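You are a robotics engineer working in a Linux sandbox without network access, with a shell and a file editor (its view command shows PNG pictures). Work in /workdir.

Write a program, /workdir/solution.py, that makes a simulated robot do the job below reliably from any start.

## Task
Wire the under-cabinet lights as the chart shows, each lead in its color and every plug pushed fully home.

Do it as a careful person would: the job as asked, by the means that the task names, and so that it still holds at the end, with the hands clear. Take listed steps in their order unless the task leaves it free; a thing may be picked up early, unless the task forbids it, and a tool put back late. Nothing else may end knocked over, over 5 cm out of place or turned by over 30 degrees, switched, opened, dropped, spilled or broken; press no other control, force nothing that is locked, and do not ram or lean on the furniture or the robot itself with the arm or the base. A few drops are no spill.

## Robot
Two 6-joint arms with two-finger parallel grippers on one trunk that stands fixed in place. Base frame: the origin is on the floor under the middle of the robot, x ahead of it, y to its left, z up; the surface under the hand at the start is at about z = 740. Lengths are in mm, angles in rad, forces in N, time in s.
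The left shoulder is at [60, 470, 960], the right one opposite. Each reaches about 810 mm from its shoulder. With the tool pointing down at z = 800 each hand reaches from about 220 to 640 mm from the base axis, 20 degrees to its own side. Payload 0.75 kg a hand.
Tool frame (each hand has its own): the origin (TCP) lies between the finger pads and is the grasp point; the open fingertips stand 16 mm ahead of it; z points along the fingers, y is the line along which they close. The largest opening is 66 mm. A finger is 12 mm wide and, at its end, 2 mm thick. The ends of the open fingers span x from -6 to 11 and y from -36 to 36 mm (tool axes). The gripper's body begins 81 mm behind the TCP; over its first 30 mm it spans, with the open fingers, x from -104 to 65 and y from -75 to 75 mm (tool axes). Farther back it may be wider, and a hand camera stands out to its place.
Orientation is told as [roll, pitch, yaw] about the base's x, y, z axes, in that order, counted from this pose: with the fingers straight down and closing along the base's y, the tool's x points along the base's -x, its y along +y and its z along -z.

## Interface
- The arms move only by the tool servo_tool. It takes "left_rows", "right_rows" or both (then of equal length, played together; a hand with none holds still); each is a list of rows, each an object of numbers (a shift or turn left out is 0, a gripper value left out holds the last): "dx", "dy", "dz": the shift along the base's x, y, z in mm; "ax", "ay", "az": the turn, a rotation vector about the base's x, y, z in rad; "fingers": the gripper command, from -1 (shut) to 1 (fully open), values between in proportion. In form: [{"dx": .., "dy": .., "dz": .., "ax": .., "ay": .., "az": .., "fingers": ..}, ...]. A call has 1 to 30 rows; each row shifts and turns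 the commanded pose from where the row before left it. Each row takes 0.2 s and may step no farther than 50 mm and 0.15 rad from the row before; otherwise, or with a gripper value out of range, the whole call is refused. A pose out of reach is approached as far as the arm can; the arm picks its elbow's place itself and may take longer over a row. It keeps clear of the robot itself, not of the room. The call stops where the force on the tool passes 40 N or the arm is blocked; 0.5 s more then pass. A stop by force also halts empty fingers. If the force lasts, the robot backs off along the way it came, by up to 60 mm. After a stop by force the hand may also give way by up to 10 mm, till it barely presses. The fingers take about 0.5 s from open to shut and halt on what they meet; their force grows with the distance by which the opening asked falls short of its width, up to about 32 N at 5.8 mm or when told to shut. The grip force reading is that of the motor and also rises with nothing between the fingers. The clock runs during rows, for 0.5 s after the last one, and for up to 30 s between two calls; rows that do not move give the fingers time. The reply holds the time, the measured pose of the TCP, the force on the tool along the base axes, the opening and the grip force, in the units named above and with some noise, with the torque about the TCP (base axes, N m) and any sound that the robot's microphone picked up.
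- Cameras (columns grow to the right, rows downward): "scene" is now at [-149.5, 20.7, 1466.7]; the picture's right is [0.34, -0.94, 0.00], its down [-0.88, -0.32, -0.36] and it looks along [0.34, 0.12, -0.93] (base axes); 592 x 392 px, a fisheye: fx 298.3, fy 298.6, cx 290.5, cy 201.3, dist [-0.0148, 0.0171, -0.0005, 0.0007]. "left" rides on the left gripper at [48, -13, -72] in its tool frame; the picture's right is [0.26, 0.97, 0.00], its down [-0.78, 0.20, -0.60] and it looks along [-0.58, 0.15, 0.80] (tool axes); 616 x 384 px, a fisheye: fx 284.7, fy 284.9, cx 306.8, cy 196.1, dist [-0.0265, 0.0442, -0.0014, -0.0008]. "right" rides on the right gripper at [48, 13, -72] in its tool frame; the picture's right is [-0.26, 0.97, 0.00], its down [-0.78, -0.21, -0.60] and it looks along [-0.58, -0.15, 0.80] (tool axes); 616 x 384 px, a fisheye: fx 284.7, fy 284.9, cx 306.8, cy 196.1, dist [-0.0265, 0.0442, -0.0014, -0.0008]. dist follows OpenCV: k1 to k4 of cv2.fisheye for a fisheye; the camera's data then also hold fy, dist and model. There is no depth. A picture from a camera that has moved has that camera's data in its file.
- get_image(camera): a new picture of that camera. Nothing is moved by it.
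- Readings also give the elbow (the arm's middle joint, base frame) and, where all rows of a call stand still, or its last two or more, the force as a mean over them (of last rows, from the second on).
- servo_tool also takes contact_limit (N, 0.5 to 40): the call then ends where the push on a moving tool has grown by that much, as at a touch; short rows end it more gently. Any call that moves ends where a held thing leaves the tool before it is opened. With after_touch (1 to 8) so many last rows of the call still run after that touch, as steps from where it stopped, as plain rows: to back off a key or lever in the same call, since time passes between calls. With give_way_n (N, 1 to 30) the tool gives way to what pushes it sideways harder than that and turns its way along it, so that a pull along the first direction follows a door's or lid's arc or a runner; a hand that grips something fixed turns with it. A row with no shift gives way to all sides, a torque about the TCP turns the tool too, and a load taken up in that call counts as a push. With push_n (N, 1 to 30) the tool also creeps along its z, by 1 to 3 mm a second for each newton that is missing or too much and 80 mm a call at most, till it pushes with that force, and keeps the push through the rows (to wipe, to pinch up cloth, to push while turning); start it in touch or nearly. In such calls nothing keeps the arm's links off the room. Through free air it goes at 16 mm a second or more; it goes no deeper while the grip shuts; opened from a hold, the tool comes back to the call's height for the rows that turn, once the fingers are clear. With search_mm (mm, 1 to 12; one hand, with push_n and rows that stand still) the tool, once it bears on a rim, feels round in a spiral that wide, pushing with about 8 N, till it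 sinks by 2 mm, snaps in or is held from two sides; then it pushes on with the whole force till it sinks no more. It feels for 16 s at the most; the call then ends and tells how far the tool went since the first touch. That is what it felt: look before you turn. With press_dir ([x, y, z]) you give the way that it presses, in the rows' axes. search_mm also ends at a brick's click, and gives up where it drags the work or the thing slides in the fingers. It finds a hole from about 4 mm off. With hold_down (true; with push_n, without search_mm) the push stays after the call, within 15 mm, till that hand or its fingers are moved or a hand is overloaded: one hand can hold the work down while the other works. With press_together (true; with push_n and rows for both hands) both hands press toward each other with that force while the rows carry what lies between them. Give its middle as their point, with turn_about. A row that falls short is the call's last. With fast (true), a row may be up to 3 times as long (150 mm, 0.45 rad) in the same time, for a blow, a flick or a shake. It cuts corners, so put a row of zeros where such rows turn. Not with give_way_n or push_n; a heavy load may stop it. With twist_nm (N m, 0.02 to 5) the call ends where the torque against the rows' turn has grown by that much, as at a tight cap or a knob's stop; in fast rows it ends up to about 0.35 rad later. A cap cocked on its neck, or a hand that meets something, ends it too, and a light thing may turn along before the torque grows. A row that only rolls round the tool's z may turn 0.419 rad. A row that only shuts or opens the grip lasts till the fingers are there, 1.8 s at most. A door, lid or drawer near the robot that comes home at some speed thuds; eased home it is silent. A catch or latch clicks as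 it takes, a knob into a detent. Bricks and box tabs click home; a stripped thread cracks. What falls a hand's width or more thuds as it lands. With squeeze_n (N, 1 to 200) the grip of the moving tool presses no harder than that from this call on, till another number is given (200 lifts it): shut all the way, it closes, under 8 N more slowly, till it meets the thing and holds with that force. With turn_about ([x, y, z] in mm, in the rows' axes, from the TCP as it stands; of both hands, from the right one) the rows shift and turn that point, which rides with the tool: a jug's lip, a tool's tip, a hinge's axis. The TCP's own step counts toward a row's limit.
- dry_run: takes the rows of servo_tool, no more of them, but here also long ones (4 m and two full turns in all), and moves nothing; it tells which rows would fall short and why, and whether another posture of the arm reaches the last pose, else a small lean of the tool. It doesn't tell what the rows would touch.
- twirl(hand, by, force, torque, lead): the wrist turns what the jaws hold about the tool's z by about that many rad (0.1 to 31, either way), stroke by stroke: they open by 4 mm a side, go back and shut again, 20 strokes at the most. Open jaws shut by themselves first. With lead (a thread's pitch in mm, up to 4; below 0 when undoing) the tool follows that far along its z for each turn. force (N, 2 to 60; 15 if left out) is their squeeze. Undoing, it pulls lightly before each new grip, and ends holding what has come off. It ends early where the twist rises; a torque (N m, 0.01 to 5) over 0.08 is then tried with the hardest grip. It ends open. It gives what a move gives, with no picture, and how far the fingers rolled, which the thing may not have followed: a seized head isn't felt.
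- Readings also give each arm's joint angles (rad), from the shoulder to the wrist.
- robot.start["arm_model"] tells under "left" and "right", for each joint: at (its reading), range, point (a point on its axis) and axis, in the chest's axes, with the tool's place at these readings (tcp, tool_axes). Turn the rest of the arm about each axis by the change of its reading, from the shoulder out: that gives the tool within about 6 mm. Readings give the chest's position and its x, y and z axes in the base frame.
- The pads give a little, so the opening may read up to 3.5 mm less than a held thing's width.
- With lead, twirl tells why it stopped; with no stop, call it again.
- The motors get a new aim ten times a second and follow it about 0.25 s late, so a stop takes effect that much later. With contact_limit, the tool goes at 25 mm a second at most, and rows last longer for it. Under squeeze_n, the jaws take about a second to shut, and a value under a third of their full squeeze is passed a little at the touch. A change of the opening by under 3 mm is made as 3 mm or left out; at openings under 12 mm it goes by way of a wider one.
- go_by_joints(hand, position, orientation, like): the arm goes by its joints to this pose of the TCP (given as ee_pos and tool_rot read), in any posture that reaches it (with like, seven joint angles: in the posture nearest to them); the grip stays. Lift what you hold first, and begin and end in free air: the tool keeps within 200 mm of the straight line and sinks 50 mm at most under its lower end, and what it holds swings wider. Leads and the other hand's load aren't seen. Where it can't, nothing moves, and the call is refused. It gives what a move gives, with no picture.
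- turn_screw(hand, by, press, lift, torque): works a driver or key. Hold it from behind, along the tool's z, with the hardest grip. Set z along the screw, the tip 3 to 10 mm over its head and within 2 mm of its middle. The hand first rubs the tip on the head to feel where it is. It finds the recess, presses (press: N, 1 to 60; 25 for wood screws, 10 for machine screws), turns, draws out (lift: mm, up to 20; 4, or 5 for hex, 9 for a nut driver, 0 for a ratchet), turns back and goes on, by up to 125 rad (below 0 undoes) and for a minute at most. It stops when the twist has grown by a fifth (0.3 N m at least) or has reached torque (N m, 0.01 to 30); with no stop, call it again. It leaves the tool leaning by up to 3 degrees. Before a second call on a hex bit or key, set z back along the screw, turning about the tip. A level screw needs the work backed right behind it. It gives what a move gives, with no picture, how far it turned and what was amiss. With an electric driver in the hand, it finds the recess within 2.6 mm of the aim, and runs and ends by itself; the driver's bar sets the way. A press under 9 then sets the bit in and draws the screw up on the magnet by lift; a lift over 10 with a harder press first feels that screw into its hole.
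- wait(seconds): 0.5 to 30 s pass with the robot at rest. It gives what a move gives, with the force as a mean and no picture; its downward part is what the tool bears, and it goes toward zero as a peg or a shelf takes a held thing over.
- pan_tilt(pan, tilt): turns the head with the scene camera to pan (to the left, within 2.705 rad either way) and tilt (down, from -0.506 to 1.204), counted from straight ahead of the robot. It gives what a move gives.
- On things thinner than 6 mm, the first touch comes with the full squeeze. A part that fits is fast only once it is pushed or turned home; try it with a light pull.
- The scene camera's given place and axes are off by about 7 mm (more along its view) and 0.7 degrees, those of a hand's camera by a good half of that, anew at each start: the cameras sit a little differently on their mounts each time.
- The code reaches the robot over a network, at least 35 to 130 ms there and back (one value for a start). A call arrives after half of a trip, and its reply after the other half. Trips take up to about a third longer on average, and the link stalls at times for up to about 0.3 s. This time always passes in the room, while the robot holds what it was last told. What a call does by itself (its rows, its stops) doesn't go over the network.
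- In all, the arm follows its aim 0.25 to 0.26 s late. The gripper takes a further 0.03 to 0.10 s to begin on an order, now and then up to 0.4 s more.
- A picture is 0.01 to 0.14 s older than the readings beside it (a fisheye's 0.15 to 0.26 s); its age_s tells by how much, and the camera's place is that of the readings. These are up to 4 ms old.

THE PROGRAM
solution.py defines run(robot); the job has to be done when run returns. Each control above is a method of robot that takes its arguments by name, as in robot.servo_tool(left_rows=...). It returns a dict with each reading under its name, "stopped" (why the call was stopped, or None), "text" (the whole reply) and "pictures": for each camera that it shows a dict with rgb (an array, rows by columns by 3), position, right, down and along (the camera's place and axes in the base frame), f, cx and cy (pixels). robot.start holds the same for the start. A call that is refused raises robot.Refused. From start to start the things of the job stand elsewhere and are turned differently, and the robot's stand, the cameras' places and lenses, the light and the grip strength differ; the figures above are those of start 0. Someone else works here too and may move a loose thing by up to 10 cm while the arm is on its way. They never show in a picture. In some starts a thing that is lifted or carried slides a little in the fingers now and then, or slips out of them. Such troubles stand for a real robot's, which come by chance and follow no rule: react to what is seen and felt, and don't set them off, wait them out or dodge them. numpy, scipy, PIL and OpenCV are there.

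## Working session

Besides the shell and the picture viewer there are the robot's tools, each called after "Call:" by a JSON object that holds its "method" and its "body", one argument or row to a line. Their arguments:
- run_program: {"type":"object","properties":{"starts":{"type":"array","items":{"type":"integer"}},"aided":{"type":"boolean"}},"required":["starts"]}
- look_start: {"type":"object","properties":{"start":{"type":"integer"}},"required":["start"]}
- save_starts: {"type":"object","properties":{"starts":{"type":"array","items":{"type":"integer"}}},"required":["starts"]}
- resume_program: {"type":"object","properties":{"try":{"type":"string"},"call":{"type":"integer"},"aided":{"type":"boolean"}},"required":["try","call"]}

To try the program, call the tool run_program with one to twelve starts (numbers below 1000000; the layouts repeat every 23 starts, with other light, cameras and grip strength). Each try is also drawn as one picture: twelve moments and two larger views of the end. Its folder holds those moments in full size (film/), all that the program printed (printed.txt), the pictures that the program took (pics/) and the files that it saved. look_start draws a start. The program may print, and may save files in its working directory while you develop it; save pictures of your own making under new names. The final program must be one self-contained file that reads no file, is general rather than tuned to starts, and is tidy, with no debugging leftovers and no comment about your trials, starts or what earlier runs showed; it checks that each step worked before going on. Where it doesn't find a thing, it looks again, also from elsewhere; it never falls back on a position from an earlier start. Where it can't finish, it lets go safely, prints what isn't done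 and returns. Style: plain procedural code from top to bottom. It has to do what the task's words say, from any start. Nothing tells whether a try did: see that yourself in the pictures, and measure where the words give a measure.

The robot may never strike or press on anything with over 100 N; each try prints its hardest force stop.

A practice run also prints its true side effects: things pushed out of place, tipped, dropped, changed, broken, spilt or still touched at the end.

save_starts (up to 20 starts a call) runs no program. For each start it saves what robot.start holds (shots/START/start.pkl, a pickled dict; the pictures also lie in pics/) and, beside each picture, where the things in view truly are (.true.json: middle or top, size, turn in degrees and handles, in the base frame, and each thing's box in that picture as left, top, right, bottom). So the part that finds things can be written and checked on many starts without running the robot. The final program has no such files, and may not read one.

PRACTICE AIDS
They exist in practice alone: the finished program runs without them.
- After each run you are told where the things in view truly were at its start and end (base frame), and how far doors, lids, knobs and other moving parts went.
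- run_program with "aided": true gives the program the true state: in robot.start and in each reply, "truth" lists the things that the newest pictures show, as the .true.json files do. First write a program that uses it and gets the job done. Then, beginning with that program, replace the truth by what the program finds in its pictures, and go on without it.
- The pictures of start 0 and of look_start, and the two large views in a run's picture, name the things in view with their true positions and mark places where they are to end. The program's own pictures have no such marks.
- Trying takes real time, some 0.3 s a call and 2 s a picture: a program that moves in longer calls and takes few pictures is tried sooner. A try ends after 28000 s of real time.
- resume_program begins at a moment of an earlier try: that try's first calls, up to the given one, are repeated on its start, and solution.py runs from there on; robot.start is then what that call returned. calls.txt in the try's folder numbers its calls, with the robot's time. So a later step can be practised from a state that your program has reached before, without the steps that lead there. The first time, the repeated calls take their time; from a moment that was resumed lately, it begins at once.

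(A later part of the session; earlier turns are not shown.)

Call:
{"method": "run_program", "body": {
  "starts": [14,15,16,17,18,19,20,21,22,5,10,12]
}}

```text
start 14: the program ran to its end; ended at 667 s after 586 calls; force stops 2, the hardest at 40 N; side effects: none; picture: runs/019_start14/film.png
truly, at the start (base frame, mm): black lead middle [329.0, 308.0, 743.0]; black plug middle [421.0, 378.0, 747.0], turned -75.0 degrees; black plug middle [437.0, 289.0, 747.0], turned -75.0 degrees; black lead middle [319.0, 155.0, 743.0]; black plug middle [419.0, 216.0, 747.0], turned -80.0 degrees; black plug middle [421.0, 125.0, 747.0], turned -80.0 degrees; white lead middle [314.0, 43.0, 743.0]; white plug middle [427.0, 44.0, 747.0], turned -113.0 degrees; white plug middle [388.0, -38.0, 747.0], turned -113.0 degrees; white lead middle [353.0, -136.0, 743.0]; white plug middle [449.0, -72.0, 747.0], turned -79.0 degrees; white plug middle [457.0, -162.0, 747.0], turned -78.0 degrees; white lead middle [348.0, -179.0, 744.0]; white plug middle [444.0, -117.0, 747.0], turned -80.0 degrees; white plug middle [454.0, -207.0, 747.0], turned -80.0 degrees
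truly, at the end (base frame, mm): black lead middle [424.0, 287.0, 756.0]; black plug middle [526.0, 335.0, 772.0], turned -89.0 degrees; black plug middle [526.0, 245.0, 772.0], turned -90.0 degrees; black lead middle [433.0, 114.0, 758.0]; black plug middle [526.0, 205.0, 772.0], turned -90.0 degrees; black plug middle [526.0, 26.0, 772.0], turned -90.0 degrees; white lead middle [428.0, 48.0, 756.0]; white plug middle [526.0, 115.0, 772.0], turned -90.0 degrees; white plug middle [526.0, -18.0, 772.0], turned -88.0 degrees; white lead middle [428.0, -118.0, 756.0]; white plug middle [526.0, -52.0, 772.0], turned -90.0 degrees; white plug middle [526.0, -180.0, 772.0], turned -90.0 degrees; white lead middle [435.0, -186.0, 758.0]; white plug middle [526.0, -86.0, 772.0], turned -90.0 degrees; white plug middle [525.0, -285.0, 771.0], turned -90.0 degrees; wiring chart middle [757.0, 50.0, 873.0], turned -84.0 degrees

start 15: the program ran to its end; ended at 718 s after 600 calls; force stops 0; side effects: none; picture: runs/019_start15/film.png
truly, at the start (base frame, mm): black lead middle [262.0, 401.0, 742.0]; black plug middle [354.0, 469.0, 747.0], turned -76.0 degrees; black plug middle [369.0, 380.0, 747.0], turned -76.0 degrees; black lead middle [372.0, 331.0, 743.0]; black plug middle [478.0, 387.0, 747.0], turned -87.0 degrees; black plug middle [468.0, 296.0, 747.0], turned -87.0 degrees; white lead middle [341.0, 104.0, 744.0]; white plug middle [444.0, 160.0, 747.0], turned -81.0 degrees; white plug middle [441.0, 71.0, 747.0], turned -83.0 degrees; white lead middle [334.0, 105.0, 746.0]; white plug middle [449.0, 120.0, 747.0], turned -104.0 degrees; white plug middle [415.0, 35.0, 747.0], turned -104.0 degrees; white lead middle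 [266.0, -140.0, 742.0]; white plug middle [370.0, -92.0, 747.0], turned -88.0 degrees; white plug middle [368.0, -182.0, 747.0], turned -88.0 degrees
truly, at the end (base frame, mm): black lead middle [424.0, 388.0, 756.0]; black plug middle [526.0, 435.0, 772.0], turned -90.0 degrees; black plug middle [526.0, 345.0, 772.0], turned -90.0 degrees; black lead middle [433.0, 210.0, 758.0]; black plug middle [526.0, 305.0, 772.0], turned -90.0 degrees; black plug middle [526.0, 126.0, 772.0], turned -90.0 degrees; white lead middle [428.0, 148.0, 755.0]; white plug middle [526.0, 215.0, 772.0], turned -90.0 degrees; white plug middle [525.0, 82.0, 771.0], turned -90.0 degrees; white lead middle [428.0, -17.0, 755.0]; white plug middle [525.0, 48.0, 771.0], turned -90.0 degrees; white plug middle [526.0, -80.0, 772.0], turned -90.0 degrees; white lead middle [436.0, -86.0, 754.0]; white plug middle [525.0, 14.0, 771.0], turned -90.0 degrees; white plug middle [526.0, -185.0, 772.0], turned -90.0 degrees; wiring chart middle [773.0, 98.0, 873.0], turned -91.0 degrees

start 16: the program ran to its end; ended at 769 s after 709 calls; force stops 3, the hardest at 40 N; side effects: none; picture: runs/019_start16/film.png
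truly, at the start (base frame, mm): black lead middle [301.0, 317.0, 743.0]; black plug middle [400.0, 376.0, 747.0], turned -82.0 degrees; black plug middle [406.0, 286.0, 747.0], turned -82.0 degrees; black lead middle [304.0, 198.0, 743.0]; black plug middle [420.0, 192.0, 747.0], turned -114.0 degrees; black plug middle [370.0, 116.0, 747.0], turned -114.0 degrees; white lead middle [348.0, 53.0, 743.0]; white plug middle [444.0, 112.0, 747.0], turned -81.0 degrees; white plug middle [453.0, 23.0, 747.0], turned -82.0 degrees; white lead middle [336.0, 25.0, 744.0]; white plug middle [447.0, 57.0, 747.0], turned -96.0 degrees; white plug middle [427.0, -32.0, 747.0], turned -96.0 degrees; white lead middle [287.0, -151.0, 743.0]; white plug middle [396.0, -113.0, 747.0], turned -94.0 degrees; white plug middle [384.0, -203.0, 747.0], turned -94.0 degrees; wiring chart middle [750.0, 75.0, 873.0], turned -85.0 degrees
truly, at the end (base frame, mm): black lead middle [424.0, 287.0, 755.0]; black plug middle [526.0, 335.0, 772.0], turned -90.0 degrees; black plug middle [526.0, 245.0, 772.0], turned -90.0 degrees; black lead middle [433.0, 115.0, 757.0]; black plug middle [525.0, 205.0, 771.0], turned -90.0 degrees; black plug middle [526.0, 26.0, 772.0], turned -91.0 degrees; white lead middle [428.0, 47.0, 756.0]; white plug middle [526.0, 115.0, 772.0], turned -90.0 degrees; white plug middle [526.0, -18.0, 772.0], turned -90.0 degrees; white lead middle [428.0, -117.0, 756.0]; white plug middle [526.0, -52.0, 772.0], turned -90.0 degrees; white plug middle [526.0, -180.0, 772.0], turned -90.0 degrees; white lead middle [435.0, -188.0, 757.0]; white plug middle [525.0, -86.0, 771.0], turned -90.0 degrees; white plug middle [526.0, -285.0, 772.0], turned -90.0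 degrees; wiring chart middle [750.0, 75.0, 873.0], turned -85.0 degrees

start 17: the program ran to its end; ended at 674 s after 578 calls; force stops 1, the hardest at 40 N; side effects: none; picture: runs/019_start17/film.png
truly, at the start (base frame, mm): black lead middle [362.0, 398.0, 743.0]; black plug middle [458.0, 467.0, 747.0], turned -77.0 degrees; black plug middle [467.0, 376.0, 747.0], turned -77.0 degrees; black lead middle [327.0, 316.0, 744.0]; black plug middle [435.0, 299.0, 747.0], turned -122.0 degrees; black plug middle [395.0, 230.0, 747.0], turned -124.0 degrees; white lead middle [371.0, 144.0, 743.0]; white plug middle [480.0, 172.0, 747.0], turned -98.0 degrees; white plug middle [463.0, 84.0, 747.0], turned -98.0 degrees; white lead middle [378.0, -13.0, 743.0]; white plug middle [484.0, 30.0, 747.0], turned -90.0 degrees; white plug middle [474.0, -60.0, 747.0], turned -90.0 degrees; white lead middle [269.0, -99.0, 742.0]; white plug middle [384.0, -90.0, 747.0], turned -109.0 degrees; white plug middle [350.0, -174.0, 747.0], turned -109.0 degrees
truly, at the end (base frame, mm): black lead middle [424.0, 387.0, 756.0]; black plug middle [526.0, 435.0, 772.0], turned -90.0 degrees; black plug middle [526.0, 345.0, 772.0], turned -90.0 degrees; black lead middle [433.0, 214.0, 758.0]; black plug middle [526.0, 305.0, 772.0], turned -90.0 degrees; black plug middle [526.0, 126.0, 772.0], turned -90.0 degrees; white lead middle [428.0, 148.0, 756.0]; white plug middle [526.0, 215.0, 772.0], turned -90.0 degrees; white plug middle [526.0, 82.0, 772.0], turned -90.0 degrees; white lead middle [428.0, -18.0, 755.0]; white plug middle [525.0, 49.0, 772.0], turned -93.0 degrees; white plug middle [526.0, -80.0, 772.0], turned -90.0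 degrees; white lead middle [434.0, -87.0, 758.0]; white plug middle [525.0, 13.0, 772.0], turned -88.0 degrees; white plug middle [526.0, -185.0, 772.0], turned -90.0 degrees; wiring chart middle [785.0, 88.0, 873.0], turned -104.0 degrees

start 18: the program ran to its end; ended at 709 s after 635 calls; force stops 1, the hardest at 40 N; side effects: none; picture: runs/019_start18/film.png
truly, at the start (base frame, mm): black lead middle [285.0, 305.0, 743.0]; black plug middle [401.0, 312.0, 747.0], turned -109.0 degrees; black plug middle [365.0, 229.0, 747.0], turned -109.0 degrees; black lead middle [318.0, 86.0, 744.0]; black plug middle [390.0, 178.0, 747.0], turned -60.0 degrees; black plug middle [423.0, 93.0, 747.0], turned -59.0 degrees; white lead middle [312.0, -22.0, 745.0]; white plug middle [375.0, 14.0, 747.0], turned -64.0 degrees; white plug middle [411.0, -69.0, 747.0], turned -64.0 degrees; white lead middle [260.0, -184.0, 743.0]; white plug middle [338.0, -100.0, 747.0], turned -65.0 degrees; white plug middle [367.0, -186.0, 747.0], turned -65.0 degrees; white lead middle [237.0, -336.0, 743.0]; white plug middle [329.0, -268.0, 747.0], turned -77.0 degrees; white plug middle [345.0, -357.0, 747.0], turned -77.0 degrees; wiring chart middle [706.0, -71.0, 873.0], turned -90.0 degrees
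truly, at the end (base frame, mm): black lead middle [374.0, 237.0, 755.0]; black plug middle [475.0, 285.0, 771.0], turned -90.0 degrees; black plug middle [476.0, 195.0, 772.0], turned -90.0 degrees; black lead middle [383.0, 64.0, 755.0]; black plug middle [475.0, 155.0, 772.0], turned -89.0 degrees; black plug middle [476.0, -24.0, 772.0], turned -91.0 degrees; white lead middle [418.0, 37.0, 763.0]; white plug middle [475.0, 65.0, 771.0], turned -90.0 degrees; white plug middle [475.0, -68.0, 772.0], turned -91.0 degrees; white lead middle [378.0, -167.0, 756.0]; white plug middle [476.0, -102.0, 772.0], turned -90.0 degrees; white plug middle [476.0, -230.0, 772.0], turned -90.0 degrees; white lead middle [385.0, -236.0, 759.0]; white plug middle [476.0, -136.0, 772.0], turned -90.0 degrees; white plug middle [476.0, -335.0, 772.0], turned -90.0 degrees; wiring chart middle [706.0, -71.0, 873.0], turned -90.0 degrees

start 19: the program ran to its end; ended at 672 s after 584 calls; force stops 0; side effects: none; picture: runs/019_start19/film.png
truly, at the start (base frame, mm): black lead middle [237.0, 188.0, 737.0]; black plug middle [340.0, 240.0, 747.0], turned -86.0 degrees; black plug middle [339.0, 150.0, 747.0], turned -86.0 degrees; black lead middle [355.0, 177.0, 743.0]; black plug middle [474.0, 182.0, 747.0], turned -112.0 degrees; black plug middle [427.0, 104.0, 747.0], turned -112.0 degrees; white lead middle [307.0, -26.0, 743.0]; white plug middle [418.0, -6.0, 747.0], turned -103.0 degrees; white plug middle [394.0, -93.0, 747.0], turned -103.0 degrees; white lead middle [383.0, -53.0, 743.0]; white plug middle [496.0, -33.0, 747.0], turned -103.0 degrees; white plug middle [467.0, -119.0, 747.0], turned -103.0 degrees; white lead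 middle [269.0, -211.0, 742.0]; white plug middle [363.0, -145.0, 747.0], turned -78.0 degrees; white plug middle [377.0, -234.0, 747.0], turned -78.0 degrees; wiring chart middle [738.0, -141.0, 873.0], turned -92.0 degrees
truly, at the end (base frame, mm): black lead middle [424.0, 239.0, 756.0]; black plug middle [526.0, 285.0, 772.0], turned -90.0 degrees; black plug middle [526.0, 195.0, 772.0], turned -90.0 degrees; black lead middle [433.0, 66.0, 755.0]; black plug middle [526.0, 155.0, 772.0], turned -90.0 degrees; black plug middle [525.0, -24.0, 773.0], turned -90.0 degrees; white lead middle [438.0, -28.0, 759.0]; white plug middle [525.0, 65.0, 772.0], turned -89.0 degrees; white plug middle [525.0, -69.0, 772.0], turned -88.0 degrees; white lead middle [429.0, -160.0, 755.0]; white plug middle [525.0, -102.0, 771.0], turned -90.0 degrees; white plug middle [526.0, -230.0, 772.0], turned -90.0 degrees; white lead middle [435.0, -235.0, 759.0]; white plug middle [526.0, -136.0, 772.0], turned -90.0 degrees; white plug middle [526.0, -335.0, 772.0], turned -90.0 degrees; wiring chart middle [738.0, -141.0, 873.0], turned -92.0 degrees

start 20: the program ran to its end; ended at 658 s after 587 calls; force stops 0; side effects: none; picture: runs/019_start20/film.png
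truly, at the start (base frame, mm): black lead middle [336.0, 343.0, 743.0]; black plug middle [442.0, 389.0, 747.0], turned -89.0 degrees; black plug middle [437.0, 299.0, 747.0], turned -89.0 degrees; black lead middle [287.0, 158.0, 743.0]; black plug middle [382.0, 225.0, 747.0], turned -76.0 degrees; black plug middle [390.0, 135.0, 747.0], turned -76.0 degrees; white lead middle [257.0, 30.0, 743.0]; white plug middle [362.0, 68.0, 747.0], turned -93.0 degrees; white plug middle [354.0, -21.0, 747.0], turned -93.0 degrees; white lead middle [259.0, -35.0, 744.0]; white plug middle [355.0, 28.0, 747.0], turned -79.0 degrees; white plug middle [363.0, -62.0, 747.0], turned -79.0 degrees; white lead middle [294.0, -198.0, 743.0]; white plug middle [406.0, -223.0, 747.0], turned -126.0 degrees; white plug middle [349.0, -293.0, 747.0], turned -126.0 degrees
truly, at the end (base frame, mm): black lead middle [374.0, 287.0, 756.0]; black plug middle [476.0, 335.0, 772.0], turned -90.0 degrees; black plug middle [476.0, 245.0, 772.0], turned -90.0 degrees; black lead middle [383.0, 114.0, 758.0]; black plug middle [476.0, 205.0, 772.0], turned -90.0 degrees; black plug middle [476.0, 26.0, 772.0], turned -90.0 degrees; white lead middle [378.0, 47.0, 755.0]; white plug middle [476.0, 115.0, 772.0], turned -90.0 degrees; white plug middle [476.0, -18.0, 772.0], turned -90.0 degrees; white lead middle [377.0, -117.0, 754.0]; white plug middle [475.0, -52.0, 771.0], turned -90.0 degrees; white plug middle [475.0, -180.0, 771.0], turned -91.0 degrees; white lead middle [384.0, -186.0, 758.0]; white plug middle [475.0, -86.0, 772.0], turned -89.0 degrees; white plug middle [476.0, -285.0, 772.0], turned -90.0 degrees; wiring chart middle [742.0, -29.0, 873.0], turned -93.0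 degrees

start 21: the program ran to its end; ended at 606 s after 572 calls; force stops 1, the hardest at 40 N; side effects: none; picture: runs/019_start21/film.png
truly, at the start (base frame, mm): black lead middle [293.0, 274.0, 744.0]; black plug middle [384.0, 345.0, 747.0], turned -75.0 degrees; black plug middle [402.0, 257.0, 747.0], turned -73.0 degrees; black lead middle [369.0, 224.0, 743.0]; black plug middle [468.0, 286.0, 747.0], turned -79.0 degrees; black plug middle [470.0, 195.0, 747.0], turned -81.0 degrees; white lead middle [341.0, 54.0, 743.0]; white plug middle [411.0, 142.0, 747.0], turned -63.0 degrees; white plug middle [450.0, 60.0, 747.0], turned -62.0 degrees; white lead middle [316.0, 24.0, 744.0]; white plug middle [430.0, 8.0, 747.0], turned -119.0 degrees; white plug middle [377.0, -65.0, 747.0], turned -119.0 degrees; white lead middle [357.0, -250.0, 743.0]; white plug middle [443.0, -174.0, 747.0], turned -72.0 degrees; white plug middle [467.0, -261.0, 747.0], turned -72.0 degrees
truly, at the end (base frame, mm): black lead middle [424.0, 339.0, 756.0]; black plug middle [526.0, 385.0, 772.0], turned -90.0 degrees; black plug middle [526.0, 295.0, 772.0], turned -90.0 degrees; black lead middle [433.0, 165.0, 757.0]; black plug middle [525.0, 255.0, 772.0], turned -90.0 degrees; black plug middle [526.0, 76.0, 772.0], turned -90.0 degrees; white lead middle [428.0, 100.0, 756.0]; white plug middle [526.0, 165.0, 772.0], turned -90.0 degrees; white plug middle [525.0, 33.0, 772.0], turned -93.0 degrees; white lead middle [428.0, -67.0, 756.0]; white plug middle [526.0, -2.0, 772.0], turned -89.0 degrees; white plug middle [526.0, -130.0, 772.0], turned -90.0 degrees; white lead middle [435.0, -135.0, 757.0]; white plug middle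 [525.0, -36.0, 771.0], turned -90.0 degrees; white plug middle [525.0, -235.0, 772.0], turned -90.0 degrees; wiring chart middle [791.0, 25.0, 873.0], turned -94.0 degrees

start 22: the program ran to its end; ended at 791 s after 710 calls; force stops 0; side effects: none; picture: runs/019_start22/film.png
truly, at the start (base frame, mm): black lead middle [369.0, 255.0, 743.0]; black plug middle [482.0, 276.0, 747.0], turned -101.0 degrees; black plug middle [458.0, 189.0, 747.0], turned -101.0 degrees; black lead middle [273.0, 145.0, 742.0]; black plug middle [379.0, 195.0, 747.0], turned -86.0 degrees; black plug middle [370.0, 105.0, 747.0], turned -86.0 degrees; white lead middle [307.0, -46.0, 743.0]; white plug middle [409.0, 1.0, 747.0], turned -88.0 degrees; white plug middle [407.0, -90.0, 747.0], turned -89.0 degrees; white lead middle [387.0, -35.0, 743.0]; white plug middle [492.0, 12.0, 747.0], turned -88.0 degrees; white plug middle [485.0, -78.0, 747.0], turned -89.0 degrees; white lead middle [278.0, -228.0, 743.0]; white plug middle [383.0, -182.0, 747.0], turned -89.0 degrees; white plug middle [379.0, -272.0, 747.0], turned -89.0 degrees; wiring chart middle [772.0, -37.0, 873.0], turned -93.0 degrees
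truly, at the end (base frame, mm): black lead middle [424.0, 291.0, 756.0]; black plug middle [526.0, 335.0, 772.0], turned -90.0 degrees; black plug middle [526.0, 245.0, 772.0], turned -90.0 degrees; black lead middle [434.0, 114.0, 756.0]; black plug middle [526.0, 205.0, 772.0], turned -90.0 degrees; black plug middle [526.0, 26.0, 772.0], turned -90.0 degrees; white lead middle [428.0, -116.0, 755.0]; white plug middle [525.0, -52.0, 771.0], turned -90.0 degrees; white plug middle [526.0, -180.0, 772.0], turned -90.0 degrees; white lead middle [428.0, 47.0, 755.0]; white plug middle [526.0, 115.0, 772.0], turned -90.0 degrees; white plug middle [525.0, -18.0, 771.0], turned -90.0 degrees; white lead middle [434.0, -186.0, 758.0]; white plug middle [526.0, -86.0, 772.0], turned -90.0 degrees; white plug middle [525.0, -285.0, 772.0], turned -90.0 degrees; wiring chart middle [772.0, -37.0, 873.0], turned -93.0 degrees

start 5: the program ran to its end; ended at 613 s after 565 calls; force stops 0; side effects: none; picture: runs/019_start5/film.png
truly, at the start (base frame, mm): black lead middle [253.0, 390.0, 743.0]; black plug middle [345.0, 460.0, 747.0], turned -75.0 degrees; black plug middle [361.0, 371.0, 747.0], turned -75.0 degrees; black lead middle [267.0, 290.0, 743.0]; black plug middle [384.0, 293.0, 747.0], turned -110.0 degrees; black plug middle [340.0, 213.0, 747.0], turned -110.0 degrees; white lead middle [328.0, 193.0, 743.0]; white plug middle [439.0, 179.0, 747.0], turned -120.0 degrees; white plug middle [391.0, 104.0, 747.0], turned -120.0 degrees; white lead middle [285.0, -33.0, 743.0]; white plug middle [367.0, 48.0, 747.0], turned -68.0 degrees; white plug middle [392.0, -39.0, 747.0], turned -68.0 degrees; white lead middle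 [258.0, -155.0, 743.0]; white plug middle [356.0, -96.0, 747.0], turned -82.0 degrees; white plug middle [363.0, -185.0, 747.0], turned -82.0 degrees; wiring chart middle [747.0, 63.0, 873.0], turned -90.0 degrees
truly, at the end (base frame, mm): black lead middle [374.0, 388.0, 756.0]; black plug middle [476.0, 435.0, 772.0], turned -90.0 degrees; black plug middle [476.0, 345.0, 772.0], turned -90.0 degrees; black lead middle [383.0, 214.0, 757.0]; black plug middle [476.0, 305.0, 772.0], turned -90.0 degrees; black plug middle [475.0, 126.0, 772.0], turned -90.0 degrees; white lead middle [378.0, 149.0, 754.0]; white plug middle [475.0, 215.0, 771.0], turned -90.0 degrees; white plug middle [476.0, 82.0, 772.0], turned -90.0 degrees; white lead middle [378.0, -16.0, 754.0]; white plug middle [475.0, 48.0, 771.0], turned -90.0 degrees; white plug middle [475.0, -80.0, 771.0], turned -90.0 degrees; white lead middle [384.0, -86.0, 757.0]; white plug middle [475.0, 14.0, 771.0], turned -89.0 degrees; white plug middle [476.0, -185.0, 772.0], turned -90.0 degrees; wiring chart middle [747.0, 63.0, 873.0], turned -90.0 degrees

start 10: the program ran to its end; ended at 662 s after 590 calls; force stops 0; side effects: none; picture: runs/019_start10/film.png
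truly, at the start (base frame, mm): black lead middle [302.0, 270.0, 743.0]; black plug middle [399.0, 332.0, 747.0], turned -80.0 degrees; black plug middle [408.0, 242.0, 747.0], turned -80.0 degrees; black lead middle [343.0, 60.0, 743.0]; black plug middle [460.0, 70.0, 747.0], turned -106.0 degrees; black plug middle [421.0, -12.0, 747.0], turned -106.0 degrees; white lead middle [383.0, -48.0, 743.0]; white plug middle [478.0, 13.0, 747.0], turned -81.0 degrees; white plug middle [489.0, -76.0, 747.0], turned -81.0 degrees; white lead middle [327.0, -182.0, 743.0]; white plug middle [434.0, -138.0, 747.0], turned -90.0 degrees; white plug middle [424.0, -228.0, 747.0], turned -90.0 degrees; white lead middle [313.0, -240.0, 744.0]; white plug middle [415.0, -188.0, 747.0], turned -86.0 degrees; white plug middle [416.0, -278.0, 747.0], turned -86.0 degrees
truly, at the end (base frame, mm): black lead middle [424.0, 237.0, 756.0]; black plug middle [526.0, 285.0, 772.0], turned -90.0 degrees; black plug middle [526.0, 195.0, 772.0], turned -90.0 degrees; black lead middle [433.0, 66.0, 758.0]; black plug middle [526.0, 155.0, 772.0], turned -90.0 degrees; black plug middle [526.0, -24.0, 772.0], turned -90.0 degrees; white lead middle [428.0, -3.0, 755.0]; white plug middle [526.0, 65.0, 772.0], turned -90.0 degrees; white plug middle [526.0, -68.0, 772.0], turned -90.0 degrees; white lead middle [428.0, -167.0, 755.0]; white plug middle [525.0, -102.0, 771.0], turned -90.0 degrees; white plug middle [525.0, -230.0, 772.0], turned -90.0 degrees; white lead middle [434.0, -236.0, 758.0]; white plug middle [525.0, -136.0, 771.0], turned -90.0 degrees; white plug middle [526.0, -335.0, 772.0], turned -90.0 degrees; wiring chart middle [755.0, 14.0, 873.0], turned -91.0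 degrees

start 12: the program ran to its end; ended at 641 s after 613 calls; force stops 0; side effects: none; picture: runs/019_start12/film.png
truly, at the start (base frame, mm): black lead middle [289.0, 319.0, 743.0]; black plug middle [359.0, 411.0, 747.0], turned -60.0 degrees; black plug middle [398.0, 329.0, 747.0], turned -60.0 degrees; black lead middle [240.0, 115.0, 743.0]; black plug middle [338.0, 180.0, 747.0], turned -78.0 degrees; black plug middle [342.0, 89.0, 747.0], turned -78.0 degrees; white lead middle [324.0, -40.0, 745.0]; white plug middle [408.0, 36.0, 747.0], turned -71.0 degrees; white plug middle [431.0, -51.0, 747.0], turned -70.0 degrees; white lead middle [305.0, -67.0, 744.0]; white plug middle [409.0, -16.0, 747.0], turned -83.0 degrees; white plug middle [405.0, -106.0, 747.0], turned -87.0 degrees; white lead middle [328.0, -133.0, 743.0]; white plug middle [441.0, -165.0, 747.0], turned -125.0 degrees; white plug middle [377.0, -229.0, 747.0], turned -129.0 degrees
truly, at the end (base frame, mm): black lead middle [374.0, 337.0, 755.0]; black plug middle [475.0, 385.0, 771.0], turned -90.0 degrees; black plug middle [476.0, 295.0, 772.0], turned -90.0 degrees; black lead middle [383.0, 168.0, 757.0]; black plug middle [476.0, 255.0, 772.0], turned -90.0 degrees; black plug middle [476.0, 76.0, 772.0], turned -90.0 degrees; white lead middle [378.0, 97.0, 755.0]; white plug middle [475.0, 165.0, 772.0], turned -90.0 degrees; white plug middle [476.0, 32.0, 772.0], turned -90.0 degrees; white lead middle [378.0, -66.0, 755.0]; white plug middle [476.0, -2.0, 772.0], turned -90.0 degrees; white plug middle [475.0, -130.0, 771.0], turned -90.0 degrees; white lead middle [385.0, -135.0, 757.0]; white plug middle [475.0, -36.0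, 771.0], turned -90.0 degrees; white plug middle [476.0, -235.0, 772.0], turned -90.0 degrees; wiring chart middle [710.0, 88.0, 873.0], turned -91.0 degrees
```

```bash
cd /workdir && cp -r src src_bak_019 && python3 sm.py 019 | cut -c1-260
```

```text
== runs/019_start10 ['All five leads are plugged in.', 'real 804 cpu 71']
31 L5 diOUT [-80. 139.] l c0 p20 | 4.2* 7.6 10.0^ OK
80 L5 spIN [-120.   56.] r c11 p20 a9 n RELAY[-110.   20.]
114 L5 spIN [-112.   24.] r c1 p20 SLID(126 [ 2.1 -0.3 -1.4] 2 0.82>0.50) | 3.5 6.2 9.4* 11.3^ 11.7^ OK
169 L5 sp1 [-50.  -9.] r c0 p20 | 3.6* 7.9 8.8^ OK
222 L5 li1 [-62.  81.] l c3 p20 a3 | 1.7 5.2* 10.1 11.6^ OK
273 L5 sp2 [-106.  -69.] r c0 p20 | 2.4 4.5 6.5* 8.9^ 9.6^ OK
322 L5 li2 [-115. -160.] r c0 p20 | 1.7 3.7* 7.0 8.7^ OK
370 L5 sp3 [-125. -117.] r c0 p20 | 1.8 3.0 4.6* 8.2^ 8.6^ OK
427 L5 li3 [-120. -208.] r c0 p20 | 2.4 3.6* 7.9 10.7^ OK
475 L5 diIN [-133.  310.] l c0 p20 | 4.0 5.5* 8.7 11.0^ OK
525 L5 drOUT [-137.  398.] l c0 p20 sight(529 23 0.45 z0) sight(532 21 0.45 z0) SLID(538 [ 2.2  0.1 -1.7] 1 0.74>0.45) | 4.1 6.5 8.9* 11.2^ 12.3^ OK
== runs/019_start12 ['All five leads are plugged in.', 'real 852 cpu 73']
34 L5 li2 [ -86. -137.] r c1 p20 a3 | 2.2 4.2* 7.6 8.6^ OK
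85 L5 m0.39 sp2 [-81. -48.] r c1 p20 | 1.2 2.3 3.3 4.5^ 5.3v* 8.5 8.9^ OK
139 L5 li1 [-81.   2.] l c0 p20 | 2.3 3.9 5.4* 9.8^ 10.5^ OK
191 L5 sp1 [-58. -70.] l c1 p20 a3 SLID(207 [-0.1  0.2  0.9] 5 0.94>0.69) | 3.2 5.1* 9.9 10.6^ OK
242 L5 li3 [-113. -259.] r c0 p20 | 2.2 3.1 4.1* 8.3^ 9.6^ OK
294 L5 sp3 [ -48. -196.] r c2 p20 a3 | 1.8 4.1 5.1* 8.7^ 9.0^ OK
352 L5 diOUT [-152.  147.] l c0 p20 | 3.6 5.8 8.1* 10.6^ 12.5^ OK
404 L5 spIN [-144.   55.] l c2 p20 a3 SLID(417 [14.4 -0.7  0.2] -11 0.66>0.04) held(420 0.38) held(423 0.33) | -3.0 e[-3.1 -2.5 -2.2] SLID(431 [2.9 0.1 1.7] 4 0.66>0.32) held(434 0.33) | -0.4 -0.3 e[-0.6 -1.3  0.3] SLID(452 [-0.   0.1 -1.3] 8 0.64>0.42) | 2.0 
489 L5 diIN [-91. 295.] l c0 p20 | 2.1 3.2 7.3* 9.9^ 11.1^ OK NOT(542) NOT(542)
548 L5 drOUT [-130.  377.] l c0 p20 | 2.3 3.5 5.1* 9.4^ 11.1^ OK
== runs/019_start14 ['All five leads are plugged in.', 'real 811 cpu 68']
34 L5 li1 [-113.   64.] l c0 p20 | 1.9 3.4 4.7* 9.3^ 10.2^ OK
92 L5 sp1 [-147.  -17.] r c2 p20 down[-0.6 -2.1 -2.7] | 3.0 4.5!* 9.0 9.6^ OK
146 L5 li2 [ -83. -144.] r c0 p20 | 4.1 8.0* 9.8 12.7^ OK
204 L5 sp2 [-91. -54.] r c0 p20 | 2.6 4.9 6.0* 9.3^ 10.1^ OK
262 L5 diOUT [-121.  233.] l c0 p20 | 2.3 4.2* 8.1 14.0^ OK
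313 L5 spIN [-116.  143.] l c3 p20 a-5 SLID(327 [ 1.6  0.2 -1.8] -1 0.90>0.66) | 3.9 4.8 5.3* 11.0^ 11.9^ OK
366 L5 li3 [ -86. -189.] r c0 p20 | 2.8 4.0 4.9* 9.1^ 12.0^ OK
418 L5 sp3 [ -93. -104.] r c0 p20 NOT(430) NOT(430) | 3.2 4.4 5.5* 9.9^ 10.4^ OK
470 L5 diIN [-103.  306.] l c0 p20 SLID(483 [ 1.2  0.3 -1.9] -2 0.95>0.59) | 4.4 7.1!* 10.5 12.9^ OK
521 L5 drOUT [-116.  394.] l c0 p20 SLID(534 [ 1.2  0.2 -2.1] 1 0.88>0.60) | 2.3 4.0 7.3* 11.8^ 14.1^ OK
== runs/019_start15 ['All five leads are plugged in.', 'real 854 cpu 91']
31 L5 li3 [-173. -265.] r c0 p20 | 3.1 4.9* 9.0 11.0^ OK
80 L5 sp3 [-162. -169.] r c2 p20
101 L5 sp3 [-162. -169.] r c4 p26 a3
122 L5 sp3 [-162. -169.] r c6 p20 a-5 | 3.3 3.7 5.5* 11.0^ 10.9^ OK
170 L5
190 L5 li2 [-125.  -46.] r c2 p26 | 4.6 6.6* 10.7 11.8^ OK
238 L5 m0.23 sp2 [-72.  29.] l c0 p20 | 3.2 3.7 5.2* 9.2^ 9.8^ OK
290 L5 li1 [-111.   51.] l c0 p20 | 2.6 5.9* 10.2 12.8^ OK
338 L5 sp1 [-62. -57.] l c20 p20 a-5 n back25 SLID(354 [-1.6  0.1 -0. ] -0 0.97>0.65) | 2.4 3.9 5.3* 8.9^ 9.9^ OK
387 L5 spIN [-72. 214.] l c0 p20 SLID(406 [-0.7  0.3 -1.1] -2 0.74>0.51) | 2.7 5.1 7.5* 11.0^ 11.4^ OK
436 L5 diOUT [-63. 271.] l c0 p20 | 2.9 5.5* 9.2 12.2^ OK
484 L5 diIN [-171.  297.] l c0 p20 | 3.0 5.9 8.3* 11.5^ 13.9^ OK
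533 L5 drOUT [-178.  388.] l c0 p20 | 3.3 4.7 6.8* 10.2^ 14.2^ OK
== runs/019_start16 ['All five leads are plugged in.', 'real 962 cpu 78']
34 L5 li1 [-95. 130.] l c0 p20 | 2.6 4.1 5.3* 10.0^ 10.5^ OK
92 L5 sp1 [-86.  40.] r c1 p26 | 2.5 5.3* 9.5 10.6^ OK
143 L5 diOUT [-119.  212.] l c0 p20 | 2.2 4.1 5.5* 9.8^ 11.0^ OK
195 L5 spIN [-166.  137.] l c1 p20 | 4.1 6.1* 10.0 11.3^ OK
246 L5 li2 [-113.  -13.] r c0 p20 | 2.9 4.8* 8.9 10.6^ OK
297 L5 sp2 [-90.  60.] r c3 p26 a-20 RELAY[-90. -40.] back40
334 L5 sp2 [-86. -41.] r c0 p20 | 3.9 5.3* 9.6 10.7^ OK
385 L5 li3 [-156. -185.] r c0 p20 | 2.7 4.4* 8.1 10.2^ OK
436 L5 sp3 [-144.  -95.] r c1 p20 a3 shut13.3 SLID(448 [6.7 0.1 6.2] 1 0.56>0.00) |! -7.7 e[-8.1  2.4 -4.3] |! -7.5 e[-7.7  3.9 -4.9] |! -3.5 e[-3.6  1.7 -2.5] SLID(502 [ 4.   0.4 -0.3] -2 0.86>0.35) | -0.3 0.2 e[ 0.   1.1 -0.2] FAIL
539 L5 sp3 [-128.  -91.] r c2 p14 | 1.7 3.0 4.5* 8.7^ 9.4^ OK
592 L5 diIN [-134.  304.] l c0 p20 | 3.8 5.7 8.3* 10.9^ 13.3^ OK NOT(625) NOT(625)
644 L5 drOUT [-135.  393.] l c0 p20 SLID(657 [ 1.1  0.2 -0.6] 1 0.92>0.56) | 3.0 4.8 7.5* 10.9^ 13.0^ OK
== runs/019_start17 ['All five leads are plugged in.', 'real 836 cpu 69']
30 L5 li3 [-191. -254.] r c0 p20 | 2.0 3.4 4.5* 9.1^ 11.4^ OK
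80 L5 sp3 [-144. -164.] r c3 p20 a-5 back12 | 0.3 e[0.3 3.2 5.8] | 2.4! 4.6 4.6 5.2^ 5.6v* 10.4 10.7^ OK
147 L5 li2 [ -66. -142.] r c0 p20 | 3.5* 9.3 10.4^ OK
193 L5 sp2 [-55. -52.] l c9 p26 a-5 n | 3.1 4.4 5.5* 9.9^ 10.6^ OK
241 L5 li1 [-59.  92.] l c0 p20 | 0.8 1.1 e[ 2.5 -0.2  0.7] SLID(273 [-0.5  0.1  1.2] 4 1.00>0.77) | 3.2 4.5 6.5* 9.7^ 10.9^ OK
307 L5 sp1 [-75.   4.] l c0 p20 | 3.8 5.9* 8.2 10.4^ OK
354 L5 diOUT [-104.  220.] l c0 p20 | 3.7 6.3* 10.3 12.4^ OK
407 L5 spIN [-144.  150.] l c0 p14 | 3.4 5.4* 8.9 10.7^ OK
460 L5 diIN [-72. 293.] l c0 p20 | 3.1 4.4* 8.2 11.5^ OK
507 L5 drOUT [-82. 384.] l c0 p20 | 3.3 4.3 5.9* 11.1^ 13.1^ OK
== runs/019_start18 ['All five leads are plugged in.', 'real 871 cpu 79']
31 L5 diOUT [-99. 244.] l c0 p20 | 2.9 5.1 6.8* 10.1^ 10.8^ OK
81 L5 spIN [-62. 155.] l c1 p26 | 3.0! 5.1 5.3 6.5^ 6.5v* 10.6 11.2^ OK
133 L5 sp1 [-79.  -3.] r c0 p20 | 2.7 4.6 6.0* 10.3^ 10.9^ OK
182 L5 li1 [-90.  71.] l c8 p20 a-40 RELAY[-90. 120.] shut2.2 back57
217 L5 li1 [-99. 118.] l c0 p20 | 0.1 e[ 0.1 -2.2  4.7] | 3.2 4.4 4.9* 9.9^ 10.4^ OK
284 L5 sp2 [-151.  -34.] r c0 p20 | 4.0 8.9* 10.6 12.1^ OK
332 L5 li2 [-113. -121.] r c0 p20 | 3.5 5.8* 9.8 11.8^ OK
380 L5 li3 [-145. -292.] r c3 p14 | 2.6 6.3* 9.2 13.1^ OK
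428 L5 sp3 [-155. -194.] r c1 p14
449 L5 sp3 [-155. -194.] r c4 p20 a3
470 L5 sp3 [-156. -194.] r c5 p8 a-5 | 2.6 4.8 5.9 8.7^ 8.6v* 11.1 11.7^ OK NOT(515) NOT(515)
521 L5 diIN [-125.  299.] l c1 p14 | 3.2 5.0 7.8* 10.6^ 12.4^ OK
570 L5 drOUT [-86. 379.] l c0 p20 | 2.8 4.4 6.1* 10.3^ 12.9^ OK
== runs/019_start19 ['All five leads are plugged in.', 'real 847 cpu 74']
31 L5 diOUT [-65. 252.] l c0 p20 | 3.8 5.7* 9.0 11.2^ OK
79 L5 spIN [-113.  172.] l c2 p26 held(98 0.38) | 3.7 7.2* 9.9 10.9^ OK
127 L5 li1 [-116.   60.] l c15 p20 a-40 n RELAY[-90. 100.] sight(131 23 0.49 z-0) sight(134 21 0.42 z-0) shut2.0 back40
162 L5 li1 [-93.  99.] l c0 p20 | 3.2 4.2 5.1* 9.7^ 9.7^ OK
211 L5 sp1 [-139.  -18.] r c7 p20 a-5 n back15 | 2.6 5.9* 9.0 9.2^ OK
259 L5 li2 [-73. -50.] r c0 p20 | 3.5 5.0 7.7* 9.9^ 11.3^ OK
308 L5 sp2 [-41.  27.] r c17 p20 n down[-0.7 -2.2 -1.6] | 1.7 3.3 6.8* 9.0^ 9.3^ OK
361 L5 sp3 [-178.  -78.] r c0 p20 back16 | 4.2 6.2* 9.4 11.3^ OK
411 L5 li3 [-153. -170.] r c0 p20 | 2.8 5.4* 9.5 11.0^ OK
465 L5 drOUT [-200.  308.] l c0 p20 held(486 0.37) | 4.0 5.8* 9.8 12.1^ OK
515 L5 diIN [-163.  180.] l c0 p20 | 3.9 5.5 6.7* 11.1^ 12.2^ OK
== runs/019_start20 ['All five leads are plugged in.', 'real 797 cpu 66']
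34 L5 li1 [-128.   87.] l c0 p20 | 2.3 4.8* 9.1 10.0^ OK
85 L5 m0.37 sp1 [-133.   -4.] r c0 p20 | 2.8 4.1 5.3* 9.4^ 10.4^ OK
137 L5 diOUT [-108.  243.] l c0 p20 SLID(150 [ 1.8  0.4 -2. ] -1 0.81>0.46) | 1.5 1.6 e[ 1.  -0.4  1.8] | 3.5 5.4* 9.6 11.6^ OK
206 L5 spIN [-99. 151.] l c1 p20 SLID(219 [ 2.4  0.4 -2.3] -1 0.58>0.35) | 4.1 6.8* 10.8 11.3^ OK
257 L5 li2 [-126.  -45.] r c0 p20 | 2.4 4.2 5.3* 8.7^ 9.4^ OK
310 L5 sp2 [-130.   43.] r c0 p20 NOT(313) NOT(313) | 2.1 3.1 4.0 4.7^ 4.5v* 8.8 9.2^ OK
364 L5 li3 [-140. -273.] r c0 p20 | 4.1 6.3 8.5* 12.4^ 14.7^ OK
417 L5 sp3 [ -82. -204.] r c0 p20 | 2.8 4.8* 9.4 10.1^ OK
469 L5 diIN [-53. 317.] l c0 p20 sight(476 22 0.47 z-0) SLID(483 [ 2.5  0.4 -2. ] -3 0.65>0.33) | 4.3 6.5 7.3* 11.5^ 12.7^ OK NOT(506) NOT(506)
522 L5 drOUT [-47. 405.] l c0 p20 SLID(535 [ 0.7  0.3 -1.8] -1 0.68>0.45) | 3.2 4.2 6.0* 10.5^ 12.9^ OK [spIN 0.2 12 0.51]
== runs/019_start21 ['All five leads are plugged in.', 'real 786 cpu 73']
34 L5 li2 [-161.  -94.] r c0 p20 | 2.7 6.5* 8.1 9.1^ OK
86 L5 sp2 [-102.  -27.] r c2 p26 NOT(98) NOT(98) | 4.9 7.9* 10.5 12.0^ OK
139 L5 li3 [ -73. -296.] r c0 p20 | 3.7 5.1 6.0* 10.3^ 12.2^ OK
191 L5 sp3 [ -97. -207.] r c1 p20 | 2.7 5.0 6.2* 10.1^ 10.6^ OK
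243 L5 li1 [-128.  108.] l c0 p20 | 2.4 5.2* 8.7 11.8^ OK
296 L5 sp1 [-85.  30.] l c0 p20 | 1.6 2.8 5.4* 9.8^ 10.8^ OK
348 L5 diOUT [-71. 253.] l c0 p20 | 3.7 4.5 6.1* 10.5^ 13.5^ OK
401 L5 spIN [-70. 162.] l c0 p20 | 2.7 4.3! 5.3 8.4^ 7.8v* 10.9 11.7^ OK
457 L5 drOUT [-156.  313.] l c1 p20 | 4.4 6.2* 10.7 14.6^ OK
508 L5 diIN [-115.  170.] l c2 p20 a3 | 3.4 6.7* 9.1 12.7^ OK
== runs/019_start22 ['All five leads are plugged in.', 'real 986 cpu 89']
34 L5 spIN [-170.  123.] l c1 p20 | 1.8 e[ 1.4 -4.8  6.6] | 4.2 6.0 6.2* 11.2^ 12.3^ OK
103 L5 diOUT [-153.  202.] l c1 p20 a-5 back16 | 4.7 8.5* 10.6 11.3^ OK
160 L5 sp1 [-54. -60.] r c1 p26 | 2.4 4.6 5.2* 9.1^ 9.5^ OK
212 L5 li1 [-48.  31.] l c11 p20 a-40 n RELAY[-90. 100.] shut2.1
249 L5 li1 [-84. 108.] l c0 p20 | 2.9 4.9* 9.7 11.8^ OK
301 L5 li2 [-132.  -71.] r c0 p20 | 3.3 5.8* 8.8 9.9^ OK
352 L5 sp2 [-123.   29.] r c5 p14 a9 RELAY[-130.  -20.]
389 L5 sp2 [-119.  -15.] r c0 p20 NOT(401) NOT(401) | 2.1 3.2 4.8* 8.8^ 9.2^ OK
447 L5 li3 [-161. -254.] r c0 p20 | 2.0 3.9 4.9* 9.2^ 10.8^ OK
499 L5 sp3 [-151. -162.] r c0 p20 back12 | 2.7 5.1 7.8* 10.1^ 10.5^ OK
551 L5 drOUT [-58. 296.] l c0 p20 | 4.6 7.4* 11.2 13.2^ OK
602 L5 diIN [-81. 209.] l c5 p20 a-30 RELAY[-90. 260.] shut2.0 back44
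639 L5 diIN [-86. 256.] l c0 p20 | 1.9 5.0 7.8* 11.2^ 13.2^ OK
== runs/019_start5 ['All five leads are plugged in.', 'real 769 cpu 70']
30 L5 li3 [-127. -268.] r c0 p20 | 2.0 3.9 4.9* 9.6^ 10.1^ OK
78 L5 sp3 [-131. -177.] r c1 p20 NOT(91) NOT(91) | 2.7 4.7 7.2* 9.2^ 9.1^ OK
127 L5 sp2 [-122.  -36.] l c0 p20 SLID(144 [-0.1 -0.1 -2.1] 0 0.95>0.68) | 1.9 3.4 4.9* 9.3^ 10.1^ OK
176 L5 li2 [ -95. -124.] r c2 p20 a3 | 2.3 4.4 5.4* 9.7^ 10.2^ OK
224 L5 sp1 [-98.  24.] l c0 p20 | 4.3 6.8* 9.8 10.2^ OK
271 L5 li1 [-54. 114.] l c0 p20 down[-0.1 -1.2  2.7] | 1.9 3.7 4.8* 9.2^ 9.5^ OK
321 L5 diOUT [-106.  213.] l c1 p14 | 2.3 4.5* 9.3 10.1^ OK
368 L5 spIN [-142.  119.] l c8 p20 a-5 n back28 SLID(384 [ 2.5  0.1 -1.3] -2 0.71>0.49) | 3.6 5.3 6.7* 11.6^ 11.6^ OK
416 L5 diIN [-129.  288.] l c0 p20 | 2.6 5.2 7.1* 10.6^ 12.4^ OK
464 L5 drOUT [-141.  377.] l c0 p20 sight(471 23 0.47 z-0) FAIL
501 L5 drOUT [-142.  381.] l c2 p14 a-5 | 2.9 6.1* 9.4 11.4^ OK
```

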